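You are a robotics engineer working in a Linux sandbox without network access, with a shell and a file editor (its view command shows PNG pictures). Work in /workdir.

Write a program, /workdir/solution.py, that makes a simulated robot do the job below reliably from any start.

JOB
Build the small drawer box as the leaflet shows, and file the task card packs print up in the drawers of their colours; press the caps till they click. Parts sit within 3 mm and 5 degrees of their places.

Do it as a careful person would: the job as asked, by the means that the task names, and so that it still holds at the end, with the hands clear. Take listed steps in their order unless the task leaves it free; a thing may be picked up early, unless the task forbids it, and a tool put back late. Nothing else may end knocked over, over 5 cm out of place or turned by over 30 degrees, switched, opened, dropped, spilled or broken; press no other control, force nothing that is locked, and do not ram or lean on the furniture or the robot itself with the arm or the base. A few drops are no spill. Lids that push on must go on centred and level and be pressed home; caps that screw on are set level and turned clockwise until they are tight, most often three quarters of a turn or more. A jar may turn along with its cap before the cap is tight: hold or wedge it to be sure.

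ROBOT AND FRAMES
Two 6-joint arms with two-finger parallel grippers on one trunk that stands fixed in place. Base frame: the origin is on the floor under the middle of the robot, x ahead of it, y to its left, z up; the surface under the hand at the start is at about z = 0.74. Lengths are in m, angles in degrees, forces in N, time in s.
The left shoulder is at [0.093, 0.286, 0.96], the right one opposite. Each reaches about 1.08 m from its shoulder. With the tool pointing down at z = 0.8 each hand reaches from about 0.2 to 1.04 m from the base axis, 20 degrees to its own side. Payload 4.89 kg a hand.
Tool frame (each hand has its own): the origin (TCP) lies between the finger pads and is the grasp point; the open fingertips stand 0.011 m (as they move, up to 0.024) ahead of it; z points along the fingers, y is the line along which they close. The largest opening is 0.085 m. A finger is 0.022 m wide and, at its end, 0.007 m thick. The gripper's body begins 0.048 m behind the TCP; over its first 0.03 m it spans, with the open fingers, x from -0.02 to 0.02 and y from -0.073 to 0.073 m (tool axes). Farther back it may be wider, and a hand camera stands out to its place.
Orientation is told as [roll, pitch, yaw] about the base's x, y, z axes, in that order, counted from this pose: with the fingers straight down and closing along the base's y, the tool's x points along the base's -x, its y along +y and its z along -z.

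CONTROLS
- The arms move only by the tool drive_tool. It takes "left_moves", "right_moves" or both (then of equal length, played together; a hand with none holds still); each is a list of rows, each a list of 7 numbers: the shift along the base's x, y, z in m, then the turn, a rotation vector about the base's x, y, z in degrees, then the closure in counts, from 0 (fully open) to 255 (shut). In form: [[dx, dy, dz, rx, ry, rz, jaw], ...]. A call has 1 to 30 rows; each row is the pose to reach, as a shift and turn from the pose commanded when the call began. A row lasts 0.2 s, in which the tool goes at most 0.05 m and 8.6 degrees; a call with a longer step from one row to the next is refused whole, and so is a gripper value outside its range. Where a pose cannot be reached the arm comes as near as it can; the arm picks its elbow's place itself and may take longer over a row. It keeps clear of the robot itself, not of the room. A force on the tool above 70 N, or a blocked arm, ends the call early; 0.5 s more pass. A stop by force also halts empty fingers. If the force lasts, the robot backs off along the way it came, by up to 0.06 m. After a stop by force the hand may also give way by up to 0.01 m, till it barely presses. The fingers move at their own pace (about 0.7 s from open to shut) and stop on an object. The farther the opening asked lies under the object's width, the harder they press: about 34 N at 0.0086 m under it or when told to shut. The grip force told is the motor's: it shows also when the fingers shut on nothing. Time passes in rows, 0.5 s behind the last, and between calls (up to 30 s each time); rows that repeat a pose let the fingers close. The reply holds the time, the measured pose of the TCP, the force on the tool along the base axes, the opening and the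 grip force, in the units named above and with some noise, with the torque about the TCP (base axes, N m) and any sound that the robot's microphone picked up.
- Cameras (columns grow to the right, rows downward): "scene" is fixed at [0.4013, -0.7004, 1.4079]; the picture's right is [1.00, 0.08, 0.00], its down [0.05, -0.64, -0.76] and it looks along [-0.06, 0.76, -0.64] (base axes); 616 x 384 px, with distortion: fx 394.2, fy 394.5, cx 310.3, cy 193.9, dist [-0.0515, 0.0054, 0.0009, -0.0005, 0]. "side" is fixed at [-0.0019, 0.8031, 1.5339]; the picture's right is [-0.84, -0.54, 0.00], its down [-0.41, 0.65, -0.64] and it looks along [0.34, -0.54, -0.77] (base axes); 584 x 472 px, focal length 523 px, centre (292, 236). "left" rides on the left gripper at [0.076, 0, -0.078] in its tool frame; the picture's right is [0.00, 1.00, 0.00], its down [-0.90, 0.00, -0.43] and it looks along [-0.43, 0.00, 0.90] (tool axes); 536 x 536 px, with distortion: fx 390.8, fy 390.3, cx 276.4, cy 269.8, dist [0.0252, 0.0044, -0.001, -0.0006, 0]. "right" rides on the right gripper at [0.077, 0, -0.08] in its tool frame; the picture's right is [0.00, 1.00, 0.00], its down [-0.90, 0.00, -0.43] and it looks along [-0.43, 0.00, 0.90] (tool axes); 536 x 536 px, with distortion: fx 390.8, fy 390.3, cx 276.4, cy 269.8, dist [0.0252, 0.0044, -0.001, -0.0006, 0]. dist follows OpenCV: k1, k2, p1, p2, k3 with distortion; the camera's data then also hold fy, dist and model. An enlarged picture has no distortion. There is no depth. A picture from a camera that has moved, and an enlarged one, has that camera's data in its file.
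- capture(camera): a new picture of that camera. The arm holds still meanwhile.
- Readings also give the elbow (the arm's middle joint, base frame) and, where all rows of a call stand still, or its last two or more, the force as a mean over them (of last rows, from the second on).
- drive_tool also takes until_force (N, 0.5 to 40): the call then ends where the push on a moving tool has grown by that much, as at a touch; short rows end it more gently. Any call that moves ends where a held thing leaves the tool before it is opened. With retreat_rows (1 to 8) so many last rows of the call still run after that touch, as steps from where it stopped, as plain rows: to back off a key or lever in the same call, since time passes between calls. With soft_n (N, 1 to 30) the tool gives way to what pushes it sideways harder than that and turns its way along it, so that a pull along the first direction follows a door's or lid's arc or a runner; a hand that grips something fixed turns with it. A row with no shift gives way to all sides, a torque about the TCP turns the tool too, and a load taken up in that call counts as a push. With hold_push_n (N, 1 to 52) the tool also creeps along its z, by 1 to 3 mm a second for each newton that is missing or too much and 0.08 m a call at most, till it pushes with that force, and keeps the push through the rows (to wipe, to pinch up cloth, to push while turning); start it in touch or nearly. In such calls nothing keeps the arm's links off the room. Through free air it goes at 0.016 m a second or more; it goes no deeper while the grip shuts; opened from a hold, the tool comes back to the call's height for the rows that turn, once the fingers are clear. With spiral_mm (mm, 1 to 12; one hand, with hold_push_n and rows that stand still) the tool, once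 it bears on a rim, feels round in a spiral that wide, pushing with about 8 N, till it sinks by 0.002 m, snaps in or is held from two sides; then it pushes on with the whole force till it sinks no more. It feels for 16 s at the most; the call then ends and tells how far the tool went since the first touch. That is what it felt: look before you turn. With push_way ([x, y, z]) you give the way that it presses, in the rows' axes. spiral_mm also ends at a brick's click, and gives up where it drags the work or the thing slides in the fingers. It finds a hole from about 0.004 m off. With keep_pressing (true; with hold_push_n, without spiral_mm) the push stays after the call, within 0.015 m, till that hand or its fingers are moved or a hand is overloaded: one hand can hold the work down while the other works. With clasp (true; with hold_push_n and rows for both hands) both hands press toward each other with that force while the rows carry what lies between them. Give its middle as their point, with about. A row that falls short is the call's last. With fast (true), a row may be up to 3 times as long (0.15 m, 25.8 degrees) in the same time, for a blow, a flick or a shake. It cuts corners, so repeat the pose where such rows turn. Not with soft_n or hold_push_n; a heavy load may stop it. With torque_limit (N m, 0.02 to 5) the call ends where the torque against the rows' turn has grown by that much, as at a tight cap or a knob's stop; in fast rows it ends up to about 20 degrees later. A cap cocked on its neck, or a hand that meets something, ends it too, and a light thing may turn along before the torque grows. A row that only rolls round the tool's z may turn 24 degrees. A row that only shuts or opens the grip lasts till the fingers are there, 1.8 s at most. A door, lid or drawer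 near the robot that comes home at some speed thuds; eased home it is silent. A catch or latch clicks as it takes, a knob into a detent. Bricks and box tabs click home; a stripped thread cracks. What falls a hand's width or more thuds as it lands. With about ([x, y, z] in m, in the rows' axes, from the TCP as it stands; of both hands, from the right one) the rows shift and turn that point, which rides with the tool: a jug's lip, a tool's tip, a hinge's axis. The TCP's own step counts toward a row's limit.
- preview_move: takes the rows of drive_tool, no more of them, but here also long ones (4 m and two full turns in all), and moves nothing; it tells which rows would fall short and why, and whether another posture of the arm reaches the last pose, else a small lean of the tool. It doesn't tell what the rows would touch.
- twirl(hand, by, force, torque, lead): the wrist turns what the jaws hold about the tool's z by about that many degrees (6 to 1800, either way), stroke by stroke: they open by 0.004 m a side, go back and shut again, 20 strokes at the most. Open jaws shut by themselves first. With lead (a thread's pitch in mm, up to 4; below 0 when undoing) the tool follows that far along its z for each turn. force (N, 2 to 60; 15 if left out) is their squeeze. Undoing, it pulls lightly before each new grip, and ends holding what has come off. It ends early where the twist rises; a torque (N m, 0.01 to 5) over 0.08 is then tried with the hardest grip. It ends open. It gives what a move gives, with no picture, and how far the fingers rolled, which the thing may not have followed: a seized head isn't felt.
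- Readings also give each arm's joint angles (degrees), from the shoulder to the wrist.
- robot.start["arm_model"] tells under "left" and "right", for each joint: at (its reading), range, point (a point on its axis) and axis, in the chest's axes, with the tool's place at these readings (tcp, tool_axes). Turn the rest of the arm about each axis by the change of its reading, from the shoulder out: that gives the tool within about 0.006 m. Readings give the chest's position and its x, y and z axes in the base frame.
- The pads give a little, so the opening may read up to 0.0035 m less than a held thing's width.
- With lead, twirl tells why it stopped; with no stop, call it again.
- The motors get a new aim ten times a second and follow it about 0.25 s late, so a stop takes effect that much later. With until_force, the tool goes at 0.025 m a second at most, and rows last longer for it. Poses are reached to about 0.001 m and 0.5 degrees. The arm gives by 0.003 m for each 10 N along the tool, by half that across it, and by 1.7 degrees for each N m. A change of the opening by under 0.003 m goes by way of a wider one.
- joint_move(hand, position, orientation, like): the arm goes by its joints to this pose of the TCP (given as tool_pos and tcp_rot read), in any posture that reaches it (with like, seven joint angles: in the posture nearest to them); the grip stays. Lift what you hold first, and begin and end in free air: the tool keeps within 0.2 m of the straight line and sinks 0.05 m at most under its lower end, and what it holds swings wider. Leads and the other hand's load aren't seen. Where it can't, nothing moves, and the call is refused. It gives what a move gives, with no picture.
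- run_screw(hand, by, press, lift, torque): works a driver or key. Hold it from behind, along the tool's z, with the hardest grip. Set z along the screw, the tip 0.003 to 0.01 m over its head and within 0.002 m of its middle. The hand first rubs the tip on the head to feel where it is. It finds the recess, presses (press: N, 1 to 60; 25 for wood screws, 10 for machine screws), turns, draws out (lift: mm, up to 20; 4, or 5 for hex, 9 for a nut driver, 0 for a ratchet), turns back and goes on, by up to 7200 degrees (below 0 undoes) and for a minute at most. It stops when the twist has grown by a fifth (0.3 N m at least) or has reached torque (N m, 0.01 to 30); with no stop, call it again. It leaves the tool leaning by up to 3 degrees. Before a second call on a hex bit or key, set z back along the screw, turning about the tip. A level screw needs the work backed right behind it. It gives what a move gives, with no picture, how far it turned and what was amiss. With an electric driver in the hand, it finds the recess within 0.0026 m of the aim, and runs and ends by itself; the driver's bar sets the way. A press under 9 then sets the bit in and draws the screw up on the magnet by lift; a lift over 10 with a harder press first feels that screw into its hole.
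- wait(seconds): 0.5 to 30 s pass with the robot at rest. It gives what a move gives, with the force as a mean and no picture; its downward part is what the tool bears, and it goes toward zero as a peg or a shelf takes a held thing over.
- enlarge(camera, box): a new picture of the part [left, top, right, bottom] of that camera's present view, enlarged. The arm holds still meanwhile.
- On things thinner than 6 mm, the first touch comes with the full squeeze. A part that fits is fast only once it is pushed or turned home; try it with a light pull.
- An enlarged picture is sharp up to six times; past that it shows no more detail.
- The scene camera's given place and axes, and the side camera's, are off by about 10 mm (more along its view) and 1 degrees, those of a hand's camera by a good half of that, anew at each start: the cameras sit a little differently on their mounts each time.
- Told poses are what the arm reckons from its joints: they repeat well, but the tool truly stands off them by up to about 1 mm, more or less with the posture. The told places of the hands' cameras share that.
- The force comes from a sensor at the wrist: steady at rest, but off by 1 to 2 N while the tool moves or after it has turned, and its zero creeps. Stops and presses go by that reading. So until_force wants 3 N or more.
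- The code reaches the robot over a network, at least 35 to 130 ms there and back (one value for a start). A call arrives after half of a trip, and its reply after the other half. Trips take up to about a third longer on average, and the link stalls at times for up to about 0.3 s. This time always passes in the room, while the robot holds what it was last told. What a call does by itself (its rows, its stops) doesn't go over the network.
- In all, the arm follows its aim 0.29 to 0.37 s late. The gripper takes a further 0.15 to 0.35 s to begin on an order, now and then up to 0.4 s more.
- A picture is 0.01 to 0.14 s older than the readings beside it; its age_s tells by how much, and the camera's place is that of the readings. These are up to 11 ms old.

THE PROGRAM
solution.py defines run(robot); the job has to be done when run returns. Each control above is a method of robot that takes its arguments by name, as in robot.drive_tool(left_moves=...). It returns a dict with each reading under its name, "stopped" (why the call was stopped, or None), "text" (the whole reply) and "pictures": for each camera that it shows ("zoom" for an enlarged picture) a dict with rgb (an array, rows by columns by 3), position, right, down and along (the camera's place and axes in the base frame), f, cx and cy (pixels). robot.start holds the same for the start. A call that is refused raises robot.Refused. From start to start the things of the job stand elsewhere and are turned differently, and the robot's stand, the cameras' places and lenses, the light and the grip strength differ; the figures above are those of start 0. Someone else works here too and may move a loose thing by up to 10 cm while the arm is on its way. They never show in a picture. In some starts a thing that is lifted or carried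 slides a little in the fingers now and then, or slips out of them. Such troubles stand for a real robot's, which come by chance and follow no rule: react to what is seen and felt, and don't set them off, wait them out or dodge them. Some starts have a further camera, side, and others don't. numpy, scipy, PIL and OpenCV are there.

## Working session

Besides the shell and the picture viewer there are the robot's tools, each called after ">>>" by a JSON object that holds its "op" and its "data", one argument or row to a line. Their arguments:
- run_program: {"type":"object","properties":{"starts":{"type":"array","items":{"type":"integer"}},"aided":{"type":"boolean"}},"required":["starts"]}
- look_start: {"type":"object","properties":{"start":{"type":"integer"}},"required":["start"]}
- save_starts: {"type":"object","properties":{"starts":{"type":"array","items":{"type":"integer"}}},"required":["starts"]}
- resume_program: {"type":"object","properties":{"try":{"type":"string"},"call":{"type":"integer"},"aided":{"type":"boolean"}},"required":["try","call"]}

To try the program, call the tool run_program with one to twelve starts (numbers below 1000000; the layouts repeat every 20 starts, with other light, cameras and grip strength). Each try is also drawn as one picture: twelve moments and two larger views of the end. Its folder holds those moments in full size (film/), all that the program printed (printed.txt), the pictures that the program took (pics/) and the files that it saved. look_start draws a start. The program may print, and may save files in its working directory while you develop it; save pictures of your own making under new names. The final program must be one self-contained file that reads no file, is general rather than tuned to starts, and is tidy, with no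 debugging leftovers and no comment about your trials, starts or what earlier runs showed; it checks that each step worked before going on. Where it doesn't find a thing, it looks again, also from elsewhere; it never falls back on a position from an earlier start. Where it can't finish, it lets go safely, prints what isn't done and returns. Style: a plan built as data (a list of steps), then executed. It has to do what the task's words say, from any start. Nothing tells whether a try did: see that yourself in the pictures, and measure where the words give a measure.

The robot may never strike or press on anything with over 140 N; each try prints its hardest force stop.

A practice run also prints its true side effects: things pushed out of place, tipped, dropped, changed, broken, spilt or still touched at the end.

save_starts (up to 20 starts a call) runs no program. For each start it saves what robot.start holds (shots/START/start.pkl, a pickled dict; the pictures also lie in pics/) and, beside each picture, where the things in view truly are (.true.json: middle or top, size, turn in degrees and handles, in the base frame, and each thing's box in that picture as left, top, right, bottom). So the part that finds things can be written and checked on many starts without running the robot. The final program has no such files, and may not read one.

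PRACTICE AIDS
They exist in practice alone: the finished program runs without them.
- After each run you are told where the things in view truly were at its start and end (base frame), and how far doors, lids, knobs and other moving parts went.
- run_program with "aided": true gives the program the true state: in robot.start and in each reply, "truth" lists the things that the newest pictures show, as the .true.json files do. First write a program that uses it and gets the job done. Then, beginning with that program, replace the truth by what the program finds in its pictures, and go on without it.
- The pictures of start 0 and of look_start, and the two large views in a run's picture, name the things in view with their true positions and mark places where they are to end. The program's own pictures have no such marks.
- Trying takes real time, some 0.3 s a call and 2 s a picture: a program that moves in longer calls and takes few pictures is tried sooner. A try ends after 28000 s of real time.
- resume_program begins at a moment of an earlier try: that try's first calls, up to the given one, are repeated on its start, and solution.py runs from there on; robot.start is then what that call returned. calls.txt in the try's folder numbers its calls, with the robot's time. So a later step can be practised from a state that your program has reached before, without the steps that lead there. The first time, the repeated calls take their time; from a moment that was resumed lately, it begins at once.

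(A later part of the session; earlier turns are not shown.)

>>> {"op": "run_program", "data": {
  "starts": [1010,1011,1012,1013,1014,1015,1016,1017,1018,1019]
}}

```text
start 1010: the program ran to its end; ended at 1288 s after 762 calls; force stops 0; side effects: none; picture: runs/049_start1010/film.png
truly, at the start (base frame, m): drawer box frame middle [0.52, 0.072, 0.818], turned -81.0 degrees; side panel middle [0.585, -0.074, 0.81], turned -90.0 degrees; side panel middle [0.585, -0.154, 0.81], turned -90.0 degrees; back panel middle [0.585, -0.112, 0.81], turned -90.0 degrees; green card drawer middle [0.516, 0.28, 0.76], turned -90.0 degrees; green task card pack middle [0.356, -0.172, 0.755], turned -118.0 degrees; green task card pack middle [0.326, -0.057, 0.755], turned 111.0 degrees; yellow card drawer middle [0.342, 0.482, 0.76], turned -114.0 degrees; yellow task card pack middle [0.516, -0.23, 0.755], turned 167.0 degrees; yellow task card pack middle [0.47, -0.309, 0.755], turned -88.0 degrees; pink card drawer middle [0.535, 0.491, 0.76], turned -175.0 degrees; pink task card pack middle [0.382, -0.25, 0.755], turned 74.0 degrees; pink task card pack middle [0.47, -0.081, 0.755], turned -88.0 degrees; blue card drawer middle [0.367, 0.267, 0.76], turned -15.0 degrees; blue task card pack middle [0.355, 0.046, 0.749], turned -26.0 degrees; blue task card pack middle [0.435, -0.405, 0.749], turned -57.0 degrees
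truly, at the end (base frame, m): drawer box frame middle [0.578, 0.092, 0.818], turned -90.0 degrees; side panel middle [0.579, 0.037, 0.816], turned 90.0 degrees; side panel middle [0.579, 0.146, 0.816], turned -90.0 degrees; back panel middle [0.626, 0.091, 0.816], turned 0.0 degrees; green card drawer middle [0.57, 0.092, 0.766], turned -90.0 degrees; green task card pack middle [0.579, 0.066, 0.765], turned -92.0 degrees; green task card pack middle [0.578, 0.117, 0.765], turned -90.0 degrees; yellow card drawer middle [0.571, 0.092, 0.799], turned -90.0 degrees; yellow task card pack middle [0.578, 0.066, 0.798], turned -90.0 degrees; yellow task card pack middle [0.578, 0.117, 0.798], turned -89.0 degrees; pink card drawer middle [0.57, 0.092, 0.832], turned -90.0 degrees; pink task card pack middle [0.576, 0.066, 0.831], turned -90.0 degrees; pink task card pack middle [0.577, 0.117, 0.831], turned -89.0 degrees; blue card drawer middle [0.57, 0.091, 0.865], turned -90.0 degrees; blue task card pack middle [0.579, 0.066, 0.864], turned -90.0 degrees; blue task card pack middle [0.579, 0.117, 0.864], turned -89.0 degrees
While trying to file green pack 1: the green pack is not to be seen in its place.
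The box is built and the packs are filed.

start 1011: the program ran to its end; ended at 1986 s after 1474 calls; force stops 0; side effects: none; picture: runs/049_start1011/film.png
truly, at the start (base frame, m): drawer box frame middle [0.474, 0.054, 0.818], turned -90.0 degrees; side panel middle [0.485, -0.124, 0.81], turned -90.0 degrees; side panel middle [0.485, -0.204, 0.81], turned -90.0 degrees; back panel middle [0.485, -0.162, 0.81], turned -90.0 degrees; green card drawer middle [0.267, 0.051, 0.754], turned -139.0 degrees; green task card pack middle [0.275, -0.325, 0.755], turned -39.0 degrees; green task card pack middle [0.37, -0.207, 0.755], turned -88.0 degrees; yellow card drawer middle [0.291, 0.38, 0.76], turned -90.0 degrees; yellow task card pack middle [0.222, -0.094, 0.755], turned -157.0 degrees; yellow task card pack middle [0.434, -0.374, 0.755], turned 172.0 degrees; pink card drawer middle [0.416, 0.38, 0.76], turned -90.0 degrees; pink task card pack middle [0.287, -0.472, 0.749], turned 129.0 degrees; pink task card pack middle [0.374, -0.108, 0.755], turned 140.0 degrees; blue card drawer middle [0.341, 0.223, 0.76], turned -144.0 degrees; blue task card pack middle [0.237, -0.222, 0.755], turned 83.0 degrees; blue task card pack middle [0.379, -0.289, 0.755], turned 90.0 degrees
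truly, at the end (base frame, m): drawer box frame middle [0.447, 0.025, 0.818], turned -91.0 degrees; side panel middle [0.447, -0.03, 0.816], turned 89.0 degrees; side panel middle [0.448, 0.079, 0.816], turned -91.0 degrees; back panel middle [0.495, 0.024, 0.816], turned 0.0 degrees; green card drawer middle [0.439, 0.025, 0.766], turned -90.0 degrees; green task card pack middle [0.448, 0.05, 0.765], turned -90.0 degrees; green task card pack middle [0.447, -0.001, 0.765], turned -92.0 degrees; yellow card drawer middle [0.438, 0.025, 0.799], turned -90.0 degrees; yellow task card pack middle [0.446, 0.05, 0.798], turned -90.0 degrees; yellow task card pack middle [0.445, -0.001, 0.798], turned -90.0 degrees; pink card drawer middle [0.439, 0.024, 0.832], turned -91.0 degrees; pink task card pack middle [0.447, 0.049, 0.831], turned -90.0 degrees; pink task card pack middle [0.446, -0.001, 0.831], turned -92.0 degrees; blue card drawer middle [0.439, 0.025, 0.865], turned -91.0 degrees; blue task card pack middle [0.449, 0.05, 0.864], turned -92.0 degrees; blue task card pack middle [0.448, 0.0, 0.864], turned -92.0 degrees
While trying to file yellow pack 2: the yellow pack is out of reach.
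While trying to set cap 1 on its pin: the cap is out of reach.
While trying to set cap 1 on its pin: the cap is out of reach.
While trying to set cap 1 on its pin: the cap is out of reach.
While trying to set cap 1 on its pin: the cap is out of reach.
While trying to set cap 1 on its pin: the cap is out of reach.
While trying to set cap 1 on its pin: the cap is out of reach.
While trying to set cap 1 on its pin: the cap is out of reach.
While trying to set cap 1 on its pin: the cap is out of reach.
Not done: set cap 1 on its pin; press cap 1 till it clicks; set cap 2 on its pin; press cap 2 till it clicks; set cap 3 on its pin; press cap 3 till it clicks; set cap 4 on its pin; press cap 4 till it clicks.

start 1012: the program ran to its end; ended at 1445 s after 888 calls; force stops 0; side effects: none; picture: runs/049_start1012/film.png
truly, at the start (base frame, m): drawer box frame middle [0.471, 0.066, 0.818], turned -176.0 degrees; side panel middle [0.485, -0.124, 0.81], turned -90.0 degrees; side panel middle [0.485, -0.204, 0.81], turned -90.0 degrees; back panel middle [0.485, -0.162, 0.81], turned -90.0 degrees; green card drawer middle [0.273, 0.082, 0.754], turned -12.0 degrees; green task card pack middle [0.247, -0.473, 0.749], turned 69.0 degrees; green task card pack middle [0.324, -0.192, 0.755], turned -28.0 degrees; yellow card drawer middle [0.265, 0.43, 0.76], turned -73.0 degrees; yellow task card pack middle [0.337, -0.278, 0.755], turned -94.0 degrees; yellow task card pack middle [0.364, -0.464, 0.749], turned -78.0 degrees; pink card drawer middle [0.45, 0.392, 0.76], turned -94.0 degrees; pink task card pack middle [0.299, -0.378, 0.755], turned 102.0 degrees; pink task card pack middle [0.339, -0.067, 0.752], turned 98.0 degrees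; blue card drawer middle [0.291, 0.23, 0.76], turned -90.0 degrees; blue task card pack middle [0.239, -0.288, 0.755], turned -94.0 degrees; blue task card pack middle [0.25, -0.037, 0.749], turned 0.0 degrees
truly, at the end (base frame, m): drawer box frame middle [0.468, 0.028, 0.818], turned -90.0 degrees; side panel middle [0.468, 0.082, 0.816], turned -90.0 degrees; back panel middle [0.516, 0.028, 0.816], turned 0.0 degrees; green card drawer middle [0.459, 0.027, 0.766], turned -90.0 degrees; green task card pack middle [0.467, 0.054, 0.765], turned -90.0 degrees; green task card pack middle [0.468, 0.001, 0.765], turned -90.0 degrees; yellow card drawer middle [0.459, 0.027, 0.799], turned -90.0 degrees; yellow task card pack middle [0.467, 0.002, 0.798], turned -90.0 degrees; yellow task card pack middle [0.466, 0.053, 0.798], turned -89.0 degrees; pink card drawer middle [0.46, 0.028, 0.832], turned -90.0 degrees; pink task card pack middle [0.467, 0.002, 0.831], turned -90.0 degrees; pink task card pack middle [0.467, 0.053, 0.831], turned -89.0 degrees; blue card drawer middle [0.459, 0.027, 0.865], turned -90.0 degrees; blue task card pack middle [0.467, 0.001, 0.864], turned -90.0 degrees; blue task card pack middle [0.467, 0.053, 0.864], turned -90.0 degrees; box top middle [0.468, 0.028, 0.896], turned 91.0 degrees
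The box is built and the packs are filed.

start 1013: the program ran to its end; ended at 1451 s after 833 calls; force stops 0; side effects: none; picture: runs/049_start1013/film.png
truly, at the start (base frame, m): drawer box frame middle [0.528, 0.155, 0.818], turned -96.0 degrees; side panel middle [0.535, -0.024, 0.81], turned -90.0 degrees; side panel middle [0.535, -0.104, 0.81], turned -90.0 degrees; back panel middle [0.535, -0.062, 0.81], turned -90.0 degrees; green card drawer middle [0.483, 0.328, 0.76], turned -89.0 degrees; green task card pack middle [0.423, 0.027, 0.752], turned 93.0 degrees; green task card pack middle [0.281, -0.314, 0.753], turned 98.0 degrees; yellow card drawer middle [0.307, 0.552, 0.76], turned -34.0 degrees; yellow task card pack middle [0.332, 0.022, 0.753], turned -75.0 degrees; yellow task card pack middle [0.303, -0.097, 0.755], turned 132.0 degrees; pink card drawer middle [0.625, 0.415, 0.758], turned -87.0 degrees; pink task card pack middle [0.309, -0.228, 0.755], turned 90.0 degrees; pink task card pack middle [0.396, 0.126, 0.749], turned 27.0 degrees; blue card drawer middle [0.341, 0.347, 0.76], turned -17.0 degrees; blue task card pack middle [0.485, -0.381, 0.749], turned -106.0 degrees; blue task card pack middle [0.42, -0.183, 0.755], turned -88.0 degrees
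truly, at the end (base frame, m): drawer box frame middle [0.487, 0.145, 0.818], turned -90.0 degrees; side panel middle [0.487, 0.199, 0.816], turned -90.0 degrees; side panel middle [0.488, 0.09, 0.816], turned 90.0 degrees; back panel middle [0.535, 0.145, 0.816], turned 0.0 degrees; green card drawer middle [0.479, 0.145, 0.766], turned -90.0 degrees; green task card pack middle [0.487, 0.119, 0.765], turned -90.0 degrees; green task card pack middle [0.487, 0.17, 0.765], turned -90.0 degrees; yellow card drawer middle [0.479, 0.145, 0.799], turned -90.0 degrees; yellow task card pack middle [0.487, 0.12, 0.798], turned -89.0 degrees; yellow task card pack middle [0.487, 0.17, 0.798], turned -89.0 degrees; pink card drawer middle [0.479, 0.145, 0.832], turned -90.0 degrees; pink task card pack middle [0.486, 0.17, 0.831], turned -89.0 degrees; pink task card pack middle [0.487, 0.119, 0.831], turned -91.0 degrees; blue card drawer middle [0.479, 0.144, 0.865], turned -90.0 degrees; blue task card pack middle [0.488, 0.169, 0.864], turned -90.0 degrees; blue task card pack middle [0.488, 0.12, 0.864], turned -90.0 degrees
While trying to file pink pack 2: the pink pack is not where it was seen.
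The box is built and the packs are filed.

start 1014: the program ran to its end; ended at 1391 s after 825 calls; force stops 0; side effects: none; picture: runs/049_start1014/film.png
truly, at the start (base frame, m): drawer box frame middle [0.508, -0.006, 0.818], turned -77.0 degrees; side panel middle [0.532, -0.155, 0.81], turned -88.0 degrees; side panel middle [0.535, -0.235, 0.81], turned -88.0 degrees; back panel middle [0.533, -0.193, 0.81], turned -88.0 degrees; green card drawer middle [0.469, 0.191, 0.76], turned 101.0 degrees; green task card pack middle [0.439, -0.515, 0.749], turned 2.0 degrees; green task card pack middle [0.368, -0.008, 0.749], turned 147.0 degrees; yellow card drawer middle [0.291, 0.328, 0.76], turned 89.0 degrees; yellow task card pack middle [0.439, -0.267, 0.755], turned 138.0 degrees; yellow task card pack middle [0.312, -0.281, 0.755], turned 64.0 degrees; pink card drawer middle [0.466, 0.33, 0.76], turned -90.0 degrees; pink task card pack middle [0.351, -0.501, 0.749], turned 107.0 degrees; pink task card pack middle [0.319, -0.102, 0.752], turned -103.0 degrees; blue card drawer middle [0.341, 0.18, 0.76], turned -90.0 degrees; blue task card pack middle [0.287, -0.398, 0.755], turned -173.0 degrees; blue task card pack middle [0.39, -0.379, 0.755], turned -37.0 degrees
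truly, at the end (base frame, m): drawer box frame middle [0.488, 0.006, 0.818], turned -90.0 degrees; side panel middle [0.488, 0.06, 0.816], turned -90.0 degrees; side panel middle [0.488, -0.048, 0.816], turned 90.0 degrees; back panel middle [0.535, 0.007, 0.816], turned 1.0 degrees; green card drawer middle [0.479, 0.005, 0.766], turned -89.0 degrees; green task card pack middle [0.487, 0.031, 0.765], turned -89.0 degrees; green task card pack middle [0.487, -0.019, 0.765], turned -90.0 degrees; yellow card drawer middle [0.479, 0.007, 0.799], turned -89.0 degrees; yellow task card pack middle [0.487, -0.018, 0.798], turned -90.0 degrees; yellow task card pack middle [0.486, 0.032, 0.798], turned -89.0 degrees; pink card drawer middle [0.48, 0.005, 0.832], turned -90.0 degrees; pink task card pack middle [0.488, -0.019, 0.831], turned -91.0 degrees; pink task card pack middle [0.487, 0.031, 0.831], turned -89.0 degrees; blue card drawer middle [0.48, 0.006, 0.865], turned -90.0 degrees; blue task card pack middle [0.488, -0.019, 0.864], turned -90.0 degrees; blue task card pack middle [0.488, 0.032, 0.864], turned -90.0 degrees
While trying to stand the frame with its front to the robot: the frame is not where it was seen.
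While trying to file pink pack 1: something slipped out of the right hand.
The box is built and the packs are filed.

start 1015: the program ran to its end; ended at 1422 s after 815 calls; force stops 0; side effects: none; picture: runs/049_start1015/film.png
truly, at the start (base frame, m): drawer box frame middle [0.463, 0.024, 0.818], turned -177.0 degrees; side panel middle [0.535, -0.124, 0.81], turned -90.0 degrees; side panel middle [0.535, -0.204, 0.81], turned -90.0 degrees; back panel middle [0.535, -0.162, 0.81], turned -90.0 degrees; green card drawer middle [0.487, 0.181, 0.76], turned 12.0 degrees; green task card pack middle [0.341, -0.269, 0.755], turned 101.0 degrees; green task card pack middle [0.42, -0.207, 0.755], turned -88.0 degrees; yellow card drawer middle [0.306, 0.353, 0.76], turned -93.0 degrees; yellow task card pack middle [0.277, -0.177, 0.755], turned -90.0 degrees; yellow task card pack middle [0.339, -0.473, 0.749], turned -56.0 degrees; pink card drawer middle [0.466, 0.38, 0.76], turned -90.0 degrees; pink task card pack middle [0.306, -0.072, 0.753], turned 116.0 degrees; pink task card pack middle [0.539, -0.408, 0.753], turned 93.0 degrees; blue card drawer middle [0.342, 0.23, 0.76], turned -90.0 degrees; blue task card pack middle [0.298, 0.018, 0.749], turned -149.0 degrees; blue task card pack middle [0.507, -0.269, 0.755], turned 169.0 degrees
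truly, at the end (base frame, m): drawer box frame middle [0.522, 0.013, 0.818], turned -90.0 degrees; side panel middle [0.522, 0.068, 0.816], turned -90.0 degrees; side panel middle [0.522, -0.041, 0.816], turned 90.0 degrees; back panel middle [0.569, 0.014, 0.816], turned 0.0 degrees; green card drawer middle [0.513, 0.013, 0.766], turned -90.0 degrees; green task card pack middle [0.521, 0.038, 0.765], turned -89.0 degrees; green task card pack middle [0.521, -0.012, 0.765], turned -90.0 degrees; yellow card drawer middle [0.514, 0.013, 0.799], turned -90.0 degrees; yellow task card pack middle [0.522, -0.012, 0.798], turned -90.0 degrees; yellow task card pack middle [0.522, 0.039, 0.798], turned -89.0 degrees; pink card drawer middle [0.514, 0.014, 0.832], turned -90.0 degrees; pink task card pack middle [0.521, -0.012, 0.831], turned -90.0 degrees; pink task card pack middle [0.521, 0.039, 0.831], turned -90.0 degrees; blue card drawer middle [0.512, 0.014, 0.865], turned -90.0 degrees; blue task card pack middle [0.521, -0.012, 0.864], turned -89.0 degrees; blue task card pack middle [0.52, 0.039, 0.864], turned -90.0 degrees
The box is built and the packs are filed.

start 1016: the program ran to its end; ended at 1430 s after 827 calls; force stops 0; side effects: none; picture: runs/049_start1016/film.png
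truly, at the start (base frame, m): drawer box frame middle [0.512, 0.069, 0.818], turned 81.0 degrees; side panel middle [0.535, -0.074, 0.81], turned -90.0 degrees; side panel middle [0.535, -0.154, 0.81], turned -90.0 degrees; back panel middle [0.535, -0.112, 0.81], turned -90.0 degrees; green card drawer middle [0.457, 0.267, 0.76], turned 20.0 degrees; green task card pack middle [0.258, -0.234, 0.752], turned -5.0 degrees; green task card pack middle [0.327, -0.036, 0.754], turned 9.0 degrees; yellow card drawer middle [0.341, 0.43, 0.76], turned -90.0 degrees; yellow task card pack middle [0.304, -0.139, 0.755], turned -87.0 degrees; yellow task card pack middle [0.42, -0.309, 0.755], turned -88.0 degrees; pink card drawer middle [0.651, 0.47, 0.757], turned -155.0 degrees; pink task card pack middle [0.264, -0.36, 0.753], turned 155.0 degrees; pink task card pack middle [0.399, -0.229, 0.755], turned 82.0 degrees; blue card drawer middle [0.297, 0.289, 0.76], turned -68.0 degrees; blue task card pack middle [0.409, -0.427, 0.749], turned -161.0 degrees; blue task card pack middle [0.3, 0.058, 0.749], turned -56.0 degrees
truly, at the end (base frame, m): drawer box frame middle [0.535, 0.101, 0.818], turned -90.0 degrees; side panel middle [0.535, 0.155, 0.816], turned -90.0 degrees; side panel middle [0.535, 0.046, 0.816], turned 90.0 degrees; back panel middle [0.583, 0.101, 0.816], turned 0.0 degrees; green card drawer middle [0.526, 0.101, 0.766], turned -90.0 degrees; green task card pack middle [0.535, 0.126, 0.765], turned -91.0 degrees; green task card pack middle [0.535, 0.075, 0.765], turned -91.0 degrees; yellow card drawer middle [0.527, 0.101, 0.799], turned -90.0 degrees; yellow task card pack middle [0.534, 0.075, 0.798], turned -92.0 degrees; yellow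 task card pack middle [0.534, 0.127, 0.798], turned -90.0 degrees; pink card drawer middle [0.527, 0.1, 0.832], turned -90.0 degrees; pink task card pack middle [0.534, 0.126, 0.831], turned -89.0 degrees; pink task card pack middle [0.534, 0.075, 0.831], turned -90.0 degrees; blue card drawer middle [0.527, 0.102, 0.865], turned -90.0 degrees; blue task card pack middle [0.535, 0.076, 0.864], turned -89.0 degrees; blue task card pack middle [0.536, 0.127, 0.864], turned -90.0 degrees
While trying to file blue pack 2: the blue pack lies otherwise than it seemed.
While trying to file blue pack 2: the blue pack lies otherwise than it seemed.
While trying to set cap 2 on its pin: the cap is not where it was seen.
The box is built and the packs are filed.

start 1017: the program ran to its end; ended at 1480 s after 855 calls; force stops 0; side effects: none; picture: runs/049_start1017/film.png
truly, at the start (base frame, m): drawer box frame middle [0.514, 0.05, 0.818], turned -87.0 degrees; side panel middle [0.535, -0.074, 0.81], turned -90.0 degrees; side panel middle [0.535, -0.154, 0.81], turned -90.0 degrees; back panel middle [0.535, -0.112, 0.81], turned -90.0 degrees; green card drawer middle [0.482, 0.277, 0.76], turned -89.0 degrees; green task card pack middle [0.286, -0.25, 0.755], turned 173.0 degrees; green task card pack middle [0.42, -0.157, 0.755], turned -88.0 degrees; yellow card drawer middle [0.319, 0.371, 0.76], turned 9.0 degrees; yellow task card pack middle [0.3, 0.013, 0.749], turned -61.0 degrees; yellow task card pack middle [0.42, -0.309, 0.755], turned -88.0 degrees; pink card drawer middle [0.479, 0.427, 0.76], turned -89.0 degrees; pink task card pack middle [0.409, -0.419, 0.749], turned 29.0 degrees; pink task card pack middle [0.278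, -0.159, 0.755], turned 114.0 degrees; blue card drawer middle [0.346, 0.204, 0.76], turned 113.0 degrees; blue task card pack middle [0.318, -0.354, 0.754], turned 28.0 degrees; blue task card pack middle [0.377, -0.245, 0.755], turned -106.0 degrees
truly, at the end (base frame, m): drawer box frame middle [0.473, 0.071, 0.818], turned -90.0 degrees; side panel middle [0.474, 0.016, 0.816], turned 90.0 degrees; side panel middle [0.473, 0.126, 0.816], turned -89.0 degrees; back panel middle [0.52, 0.071, 0.816], turned 0.0 degrees; green card drawer middle [0.466, 0.07, 0.766], turned -90.0 degrees; green task card pack middle [0.474, 0.096, 0.765], turned -89.0 degrees; green task card pack middle [0.475, 0.045, 0.765], turned -90.0 degrees; yellow card drawer middle [0.466, 0.071, 0.799], turned -90.0 degrees; yellow task card pack middle [0.474, 0.045, 0.798], turned -90.0 degrees; yellow task card pack middle [0.473, 0.096, 0.798], turned -89.0 degrees; pink card drawer middle [0.466, 0.071, 0.832], turned -90.0 degrees; pink task card pack middle [0.473, 0.096, 0.831], turned -89.0 degrees; pink task card pack middle [0.474, 0.047, 0.831], turned -91.0 degrees; blue card drawer middle [0.466, 0.071, 0.865], turned -90.0 degrees; blue task card pack middle [0.476, 0.095, 0.864], turned -90.0 degrees; blue task card pack middle [0.476, 0.046, 0.864], turned -90.0 degrees
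While trying to file green pack 1: the green pack is not to be seen in its place.
While trying to set cap 4 on its pin: the cap is out of reach.
While trying to set cap 4 on its pin: the cap is out of reach.
The box is built and the packs are filed.

start 1018: the program ran to its end; ended at 1516 s after 874 calls; force stops 0; side effects: none; picture: runs/049_start1018/film.png
truly, at the start (base frame, m): drawer box frame middle [0.583, 0.2, 0.818], turned -81.0 degrees; side panel middle [0.635, 0.026, 0.81], turned -90.0 degrees; side panel middle [0.635, -0.054, 0.81], turned -90.0 degrees; back panel middle [0.635, -0.012, 0.81], turned -90.0 degrees; green card drawer middle [0.793, 0.498, 0.754], turned -177.0 degrees; green task card pack middle [0.465, -0.15, 0.755], turned 36.0 degrees; green task card pack middle [0.41, 0.18, 0.749], turned -51.0 degrees; yellow card drawer middle [0.4, 0.521, 0.76], turned -54.0 degrees; yellow task card pack middle [0.373, 0.041, 0.755], turned -10.0 degrees; yellow task card pack middle [0.509, -0.268, 0.753], turned -178.0 degrees; pink card drawer middle [0.566, 0.53, 0.76], turned -90.0 degrees; pink task card pack middle [0.433, -0.334, 0.749], turned -170.0 degrees; pink task card pack middle [0.542, 0.074, 0.753], turned -94.0 degrees; blue card drawer middle [0.397, 0.312, 0.76], turned -104.0 degrees; blue task card pack middle [0.513, -0.022, 0.755], turned 106.0 degrees; blue task card pack middle [0.554, -0.108, 0.755], turned -94.0 degrees
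truly, at the end (base frame, m): drawer box frame middle [0.643, 0.191, 0.818], turned -90.0 degrees; side panel middle [0.643, 0.245, 0.816], turned -90.0 degrees; side panel middle [0.643, 0.136, 0.816], turned 90.0 degrees; back panel middle [0.69, 0.19, 0.816], turned 180.0 degrees; green card drawer middle [0.633, 0.191, 0.766], turned -90.0 degrees; green task card pack middle [0.642, 0.216, 0.765], turned -90.0 degrees; green task card pack middle [0.641, 0.165, 0.765], turned -91.0 degrees; yellow card drawer middle [0.635, 0.191, 0.799], turned -91.0 degrees; yellow task card pack middle [0.642, 0.216, 0.798], turned -90.0 degrees; yellow task card pack middle [0.641, 0.166, 0.798], turned -91.0 degrees; pink card drawer middle [0.634, 0.19, 0.832], turned -90.0 degrees; pink task card pack middle [0.642, 0.216, 0.831], turned -90.0 degrees; pink task card pack middle [0.642, 0.165, 0.831], turned -92.0 degrees; blue card drawer middle [0.634, 0.191, 0.865], turned -91.0 degrees; blue task card pack middle [0.643, 0.216, 0.864], turned -90.0 degrees; blue task card pack middle [0.642, 0.166, 0.864], turned -91.0 degrees
While trying to set cap 4 on its pin: the cap is out of reach.
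The box is built and the packs are filed.

start 1019: the program ran to its end; ended at 1448 s after 856 calls; force stops 0; side effects: none; picture: runs/049_start1019/film.png
truly, at the start (base frame, m): drawer box frame middle [0.549, -0.034, 0.818], turned -97.0 degrees; side panel middle [0.535, -0.174, 0.81], turned -90.0 degrees; side panel middle [0.535, -0.254, 0.81], turned -90.0 degrees; back panel middle [0.535, -0.212, 0.81], turned -90.0 degrees; green card drawer middle [0.455, 0.16, 0.76], turned -171.0 degrees; green task card pack middle [0.589, -0.324, 0.755], turned -5.0 degrees; green task card pack middle [0.266, -0.179, 0.753], turned -180.0 degrees; yellow card drawer middle [0.334, 0.363, 0.76], turned -80.0 degrees; yellow task card pack middle [0.382, -0.078, 0.749], turned -44.0 degrees; yellow task card pack middle [0.426, -0.472, 0.752], turned 73.0 degrees; pink card drawer middle [0.466, 0.33, 0.76], turned -90.0 degrees; pink task card pack middle [0.303, -0.416, 0.755], turned 56.0 degrees; pink task card pack middle [0.301, 0.033, 0.749], turned -40.0 degrees; blue card drawer middle [0.311, 0.174, 0.76], turned 166.0 degrees; blue task card pack middle [0.509, -0.318, 0.755], turned -127.0 degrees; blue task card pack middle [0.298, -0.284, 0.755], turned 127.0 degrees
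truly, at the end (base frame, m): drawer box frame middle [0.508, -0.033, 0.818], turned -91.0 degrees; side panel middle [0.509, 0.021, 0.816], turned -91.0 degrees; side panel middle [0.508, -0.088, 0.816], turned 89.0 degrees; back panel middle [0.556, -0.034, 0.816], turned -1.0 degrees; green card drawer middle [0.499, -0.033, 0.766], turned -91.0 degrees; green task card pack middle [0.508, -0.059, 0.765], turned -91.0 degrees; green task card pack middle [0.508, -0.007, 0.765], turned -91.0 degrees; yellow card drawer middle [0.5, -0.034, 0.799], turned -91.0 degrees; yellow task card pack middle [0.508, -0.059, 0.798], turned -91.0 degrees; yellow task card pack middle [0.508, -0.008, 0.798], turned -90.0 degrees; pink card drawer middle [0.5, -0.033, 0.832], turned -90.0 degrees; pink task card pack middle [0.508, -0.008, 0.831], turned -89.0 degrees; pink task card pack middle [0.507, -0.059, 0.831], turned -92.0 degrees; blue card drawer middle [0.5, -0.033, 0.865], turned -91.0 degrees; blue task card pack middle [0.508, -0.058, 0.864], turned -91.0 degrees; blue task card pack middle [0.509, -0.008, 0.864], turned -89.0 degrees
While trying to file yellow pack 2: something slipped out of the right hand.
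While trying to set the top plate on the pins: something slipped out of the right hand.
While trying to set the top plate on the pins: something slipped out of the right hand.
The box is built and the packs are filed.
```

```bash
cd /workdir; ls runs | tail -12; ls runs/049_start1011; cat runs/049_start1011/printed.txt; tail -30 runs/049_start1011/calls.txt | cut -c1-200
```

```text
048_start568
048_start569
049_start1010
049_start1011
049_start1012
049_start1013
049_start1014
049_start1015
049_start1016
049_start1017
049_start1018
049_start1019
calls.txt
film
film.png
pics
printed.txt
solution.py
While trying to file yellow pack 2: the yellow pack is out of reach.
While trying to set cap 1 on its pin: the cap is out of reach.
While trying to set cap 1 on its pin: the cap is out of reach.
While trying to set cap 1 on its pin: the cap is out of reach.
While trying to set cap 1 on its pin: the cap is out of reach.
While trying to set cap 1 on its pin: the cap is out of reach.
While trying to set cap 1 on its pin: the cap is out of reach.
While trying to set cap 1 on its pin: the cap is out of reach.
While trying to set cap 1 on its pin: the cap is out of reach.
Not done: set cap 1 on its pin; press cap 1 till it clicks; set cap 2 on its pin; press cap 2 till it clicks; set cap 3 on its pin; press cap 3 till it clicks; set cap 4 on its pin; press cap 4 till it clicks.
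1445 1945.1 s preview_move
1446 1947.6 s drive_tool
1447 1947.6 s capture
1448 1947.7 s preview_move
1449 1950.0 s drive_tool
1450 1950.0 s capture
1451 1950.1 s preview_move
1452 1955.8 s drive_tool
1453 1955.9 s preview_move
1454 1960.2 s drive_tool
1455 1960.2 s capture
1456 1960.3 s preview_move
1457 1963.2 s drive_tool
1458 1963.2 s capture
1459 1963.3 s preview_move
1460 1967.0 s drive_tool
1461 1967.0 s capture
1462 1967.1 s preview_move
1463 1967.2 s preview_move
1464 1967.3 s preview_move
1465 1970.9 s drive_tool
1466 1971.0 s capture
1467 1971.1 s preview_move
1468 1973.5 s drive_tool
1469 1973.6 s capture
1470 1973.7 s preview_move
1471 1975.9 s drive_tool
1472 1976.0 s capture
1473 1979.5 s preview_move
1474 1985.8 s drive_tool
```

View /workdir/runs/049_start1011/film.png

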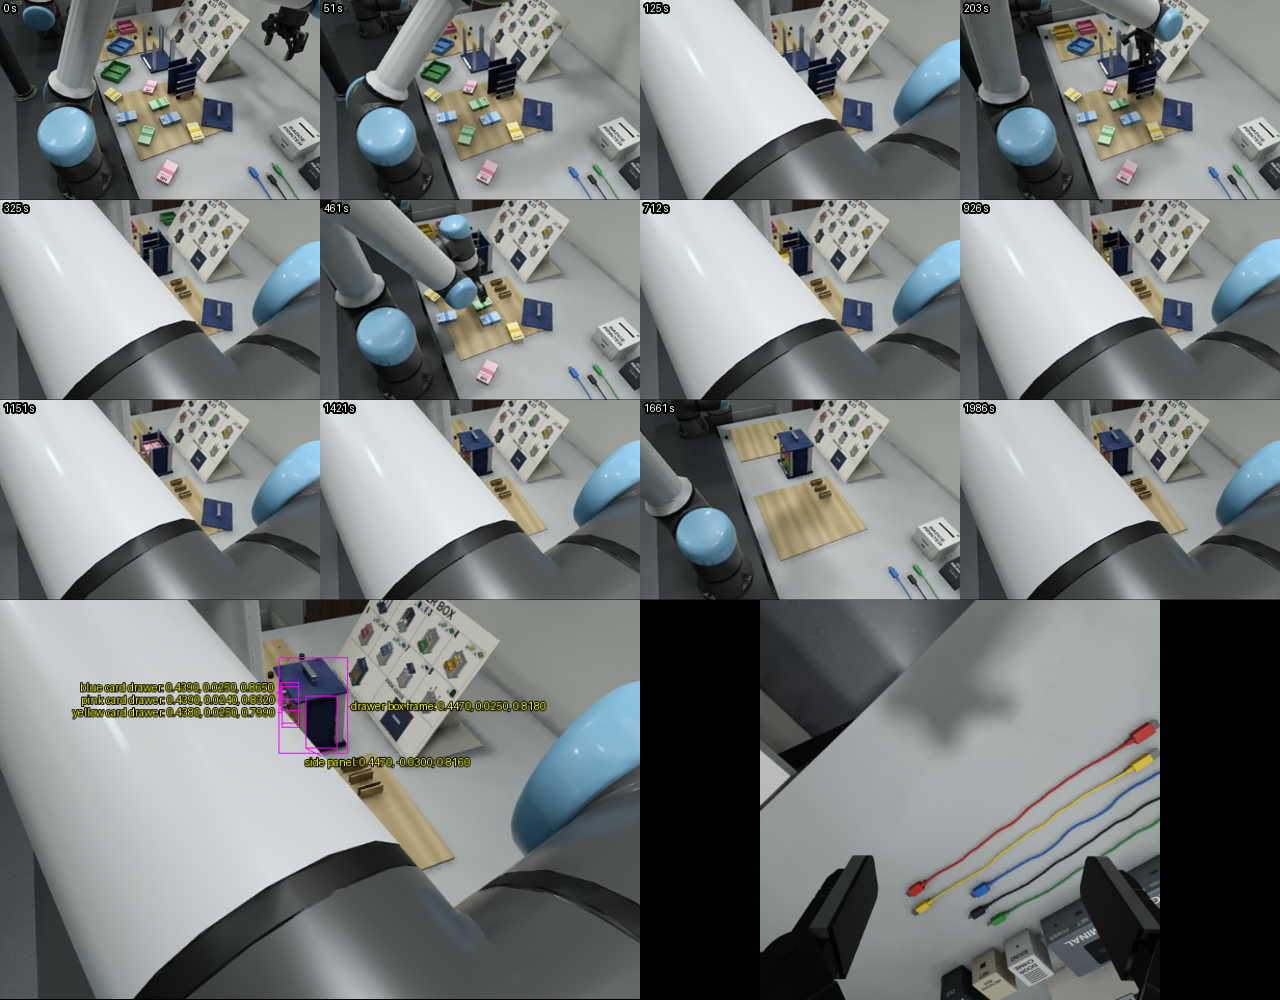

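```bash
cd /workdir; ls runs/049_start1011/pics | tail -40 | tr '\n' ' '; grep -n "out of reach" src/*.py; grep -n "^def \|^class \|    def " src/e_bench.py src/f_job.py | cut -c1-150
```

```text
900_zoom.json 900_zoom.png 909_left.json 909_left.png 915_zoom.json 915_zoom.png 918_zoom.json 918_zoom.png 923_zoom.json 923_zoom.png 926_zoom.json 926_zoom.png 930_zoom.json 930_zoom.png 934_left.json 934_left.png 939_left.json 939_left.png 942_left.json 942_left.png 948_zoom.json 948_zoom.png 951_zoom.json 951_zoom.png 958_zoom.json 958_zoom.png 962_right.json 962_right.png 967_zoom.json 967_zoom.png 973_zoom.json 973_zoom.png 978_zoom.json 978_zoom.png 982_right.json 982_right.png 989_right.json 989_right.png 996_zoom.json 996_zoom.png src/a_core.py:173:            if f"{self.name} hand out of reach" in self.text and (distance(last, self.pose) > 8 or angle(last, self.pose) > 3):
src/e_bench.py:361:            raise Setback(f"the {thing.name} is out of reach")
src/f_job.py:194:    bench.lose(thing, "is out of reach")
src/f_job.py:208:    bench.lose(thing, "is out of reach")
src/f_job.py:521:        raise Setback(f"the {drawer.name} is out of reach")
src/e_bench.py:12:class Thing:
src/e_bench.py:28:    def name(self):
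src/e_bench.py:32:    def pose(self):
src/e_bench.py:35:    def put(self, pose, carrier=None):
src/e_bench.py:38:    def bed(self):
src/e_bench.py:42:    def rides_on(self, other):
src/e_bench.py:45:    def hull(self, margin=0.0):
src/e_bench.py:48:    def holds(self, other):
src/e_bench.py:53:    def distances(self, points):
src/e_bench.py:58:def lies_at(thing, pose, slack=2.6, swing=4.5):
src/e_bench.py:65:def fixture(name, solid, pose):
src/e_bench.py:69:def find_leaflet(spots, views):
src/e_bench.py:94:def find_boards(views, middle):
src/e_bench.py:108:class Bench:
src/e_bench.py:111:    def __init__(self, robot):
src/e_bench.py:124:    def around(self, *ignored):
src/e_bench.py:129:    def riders(self, carrier):
src/e_bench.py:132:    def known(self):
src/e_bench.py:135:    def screens(self, thing):
src/e_bench.py:139:    def gaps(self, points, *ignored):
src/e_bench.py:149:    def path(self, hand, start, goal):
src/e_bench.py:151:        def clearance(a, b):
src/e_bench.py:171:    def route(self, hand, goal):
src/e_bench.py:181:    def make_way(self, hand):
src/e_bench.py:186:    def travel(self, hand, goal):
src/e_bench.py:191:    def hover(self, hand, tool):
src/e_bench.py:196:    def rise(self, hand):
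src/e_bench.py:202:    def peer(self, hand, pose):
src/e_bench.py:210:    def look_at(self, thing, count=2, margin=15.0, hand=None):
src/e_bench.py:234:    def confirm(self, thing, views, method=settle):
src/e_bench.py:242:    def taken(self, kind, pose):
src/e_bench.py:248:    def spot(self, things, views):
src/e_bench.py:250:        def remoteness(pose):
src/e_bench.py:269:    def overview(self, hand):
src/e_bench.py:276:    def trace(self, thing, views):
src/e_bench.py:292:    def find_again(self, thing):
src/e_bench.py:315:    def ways(self, thing, start, goals, holds):
src/e_bench.py:317:        def crowding(hand, pose, grip, *gaps):
src/e_bench.py:326:        def suits(hand, tool):
src/e_bench.py:347:    def manages(self, hand, first, second):
src/e_bench.py:352:    def choose(self, thing, goals, holds):
src/e_bench.py:357:    def come_to(self, thing, goal, touches):
src/e_bench.py:367:    def approach(self, thing, hand, grip):
src/e_bench.py:387:    def stays(self, thing, view, slack=3.5):
src/e_bench.py:391:    def take(self, thing, goals, holds):
src/e_bench.py:411:    def lose(self, thing, why):
src/e_bench.py:415:    def check_load(self, hand, *views):
src/e_bench.py:417:        def measure(slide):
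src/e_bench.py:421:        def likeliest(slides):
src/e_bench.py:435:    def release(self, hand, carrier=None, wider=14.0):
src/f_job.py:16:def holding(hand, pose):
src/f_job.py:21:def upright(pose, height=0.0):
src/f_job.py:26:def on_runners(offset):
src/f_job.py:31:def turns(thing, pose):
src/f_job.py:36:def table_area(bench):
src/f_job.py:43:def on_table(bench, points):
src/f_job.py:47:def in_lane(bench, site):
src/f_job.py:53:def choose_site(bench):
src/f_job.py:71:def free_places(bench, thing):
src/f_job.py:93:def free_racks(bench):
src/f_job.py:101:def lift(bench, hand):
src/f_job.py:110:def lay_down(bench, hand, goal):
src/f_job.py:126:def slides(bench, thing):
src/f_job.py:128:    def depths(move):
src/f_job.py:131:    def room(move):
src/f_job.py:147:def drag_clear(bench, thing):
src/f_job.py:166:def draw_box_forward(bench):
src/f_job.py:180:def lay_aside(bench, thing, handy=lambda place: True):
src/f_job.py:197:def fetch(bench, thing, goals, holds=None):
src/f_job.py:211:def clear_lane(bench, site, wanted):
src/f_job.py:217:def measure_frame(bench, views):
src/f_job.py:224:def measure_drawer(bench, drawer, hand):
src/f_job.py:233:def prepare(bench, thing, goals, holds=None):
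src/f_job.py:239:def aim(bench, view):
src/f_job.py:249:def feel_in(hand, mouth, depth, offsets):
src/f_job.py:265:def leave_seated(bench, hand, carrier, seat, wider=14.0):
src/f_job.py:274:def check_seated(bench, thing, seat, views):
src/f_job.py:291:def put_back(bench):
src/f_job.py:304:def hands_empty(bench):
src/f_job.py:308:def survey(bench):
src/f_job.py:329:def surveyed(bench):
src/f_job.py:333:def find_strays(bench):
src/f_job.py:341:def all_found(bench):
src/f_job.py:345:def stand_frame(bench):
src/f_job.py:350:def frame_stands(bench):
src/f_job.py:356:def fit_panel(bench, panel, slot):
src/f_job.py:358:    def clear(height):
src/f_job.py:386:def in_frame(bench, thing, seat):
src/f_job.py:390:def threading(shelf, side):
src/f_job.py:402:def start_drawer(bench, drawer, shelf, ajar):
src/f_job.py:429:def on_shelf(bench, drawer, shelf, ajar):
src/f_job.py:437:def measure_pack(bench, hand, pack):
src/f_job.py:446:def file_pack(bench, pack, drawer):
src/f_job.py:448:    def tilted(height):
src/f_job.py:476:def filed(bench, pack, drawer):
src/f_job.py:480:def pocket_of(pack):
src/f_job.py:486:def centre_pack(bench, pack, drawer):
src/f_job.py:501:def centred(bench, pack, drawer):
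src/f_job.py:505:def shut_drawer(bench, drawer, shelf):
src/f_job.py:510:    def pushing(y):
src/f_job.py:514:    def depth():
src/f_job.py:543:def is_shut(bench, drawer, shelf):
src/f_job.py:547:def fit_plate(bench, plate, seat):
src/f_job.py:559:def set_cap(bench, cap, seat):
src/f_job.py:574:def press_cap(bench, cap):
src/f_job.py:589:def clicked(bench, cap):
src/f_job.py:593:def clear_hands(bench):
src/f_job.py:597:def hands_clear(bench):
src/f_job.py:607:class Step:
src/f_job.py:616:def make_plan(bench):
src/f_job.py:638:def run(robot):
src/f_job.py:640:    def open_steps():
src/f_job.py:643:    def attempt(step):
```

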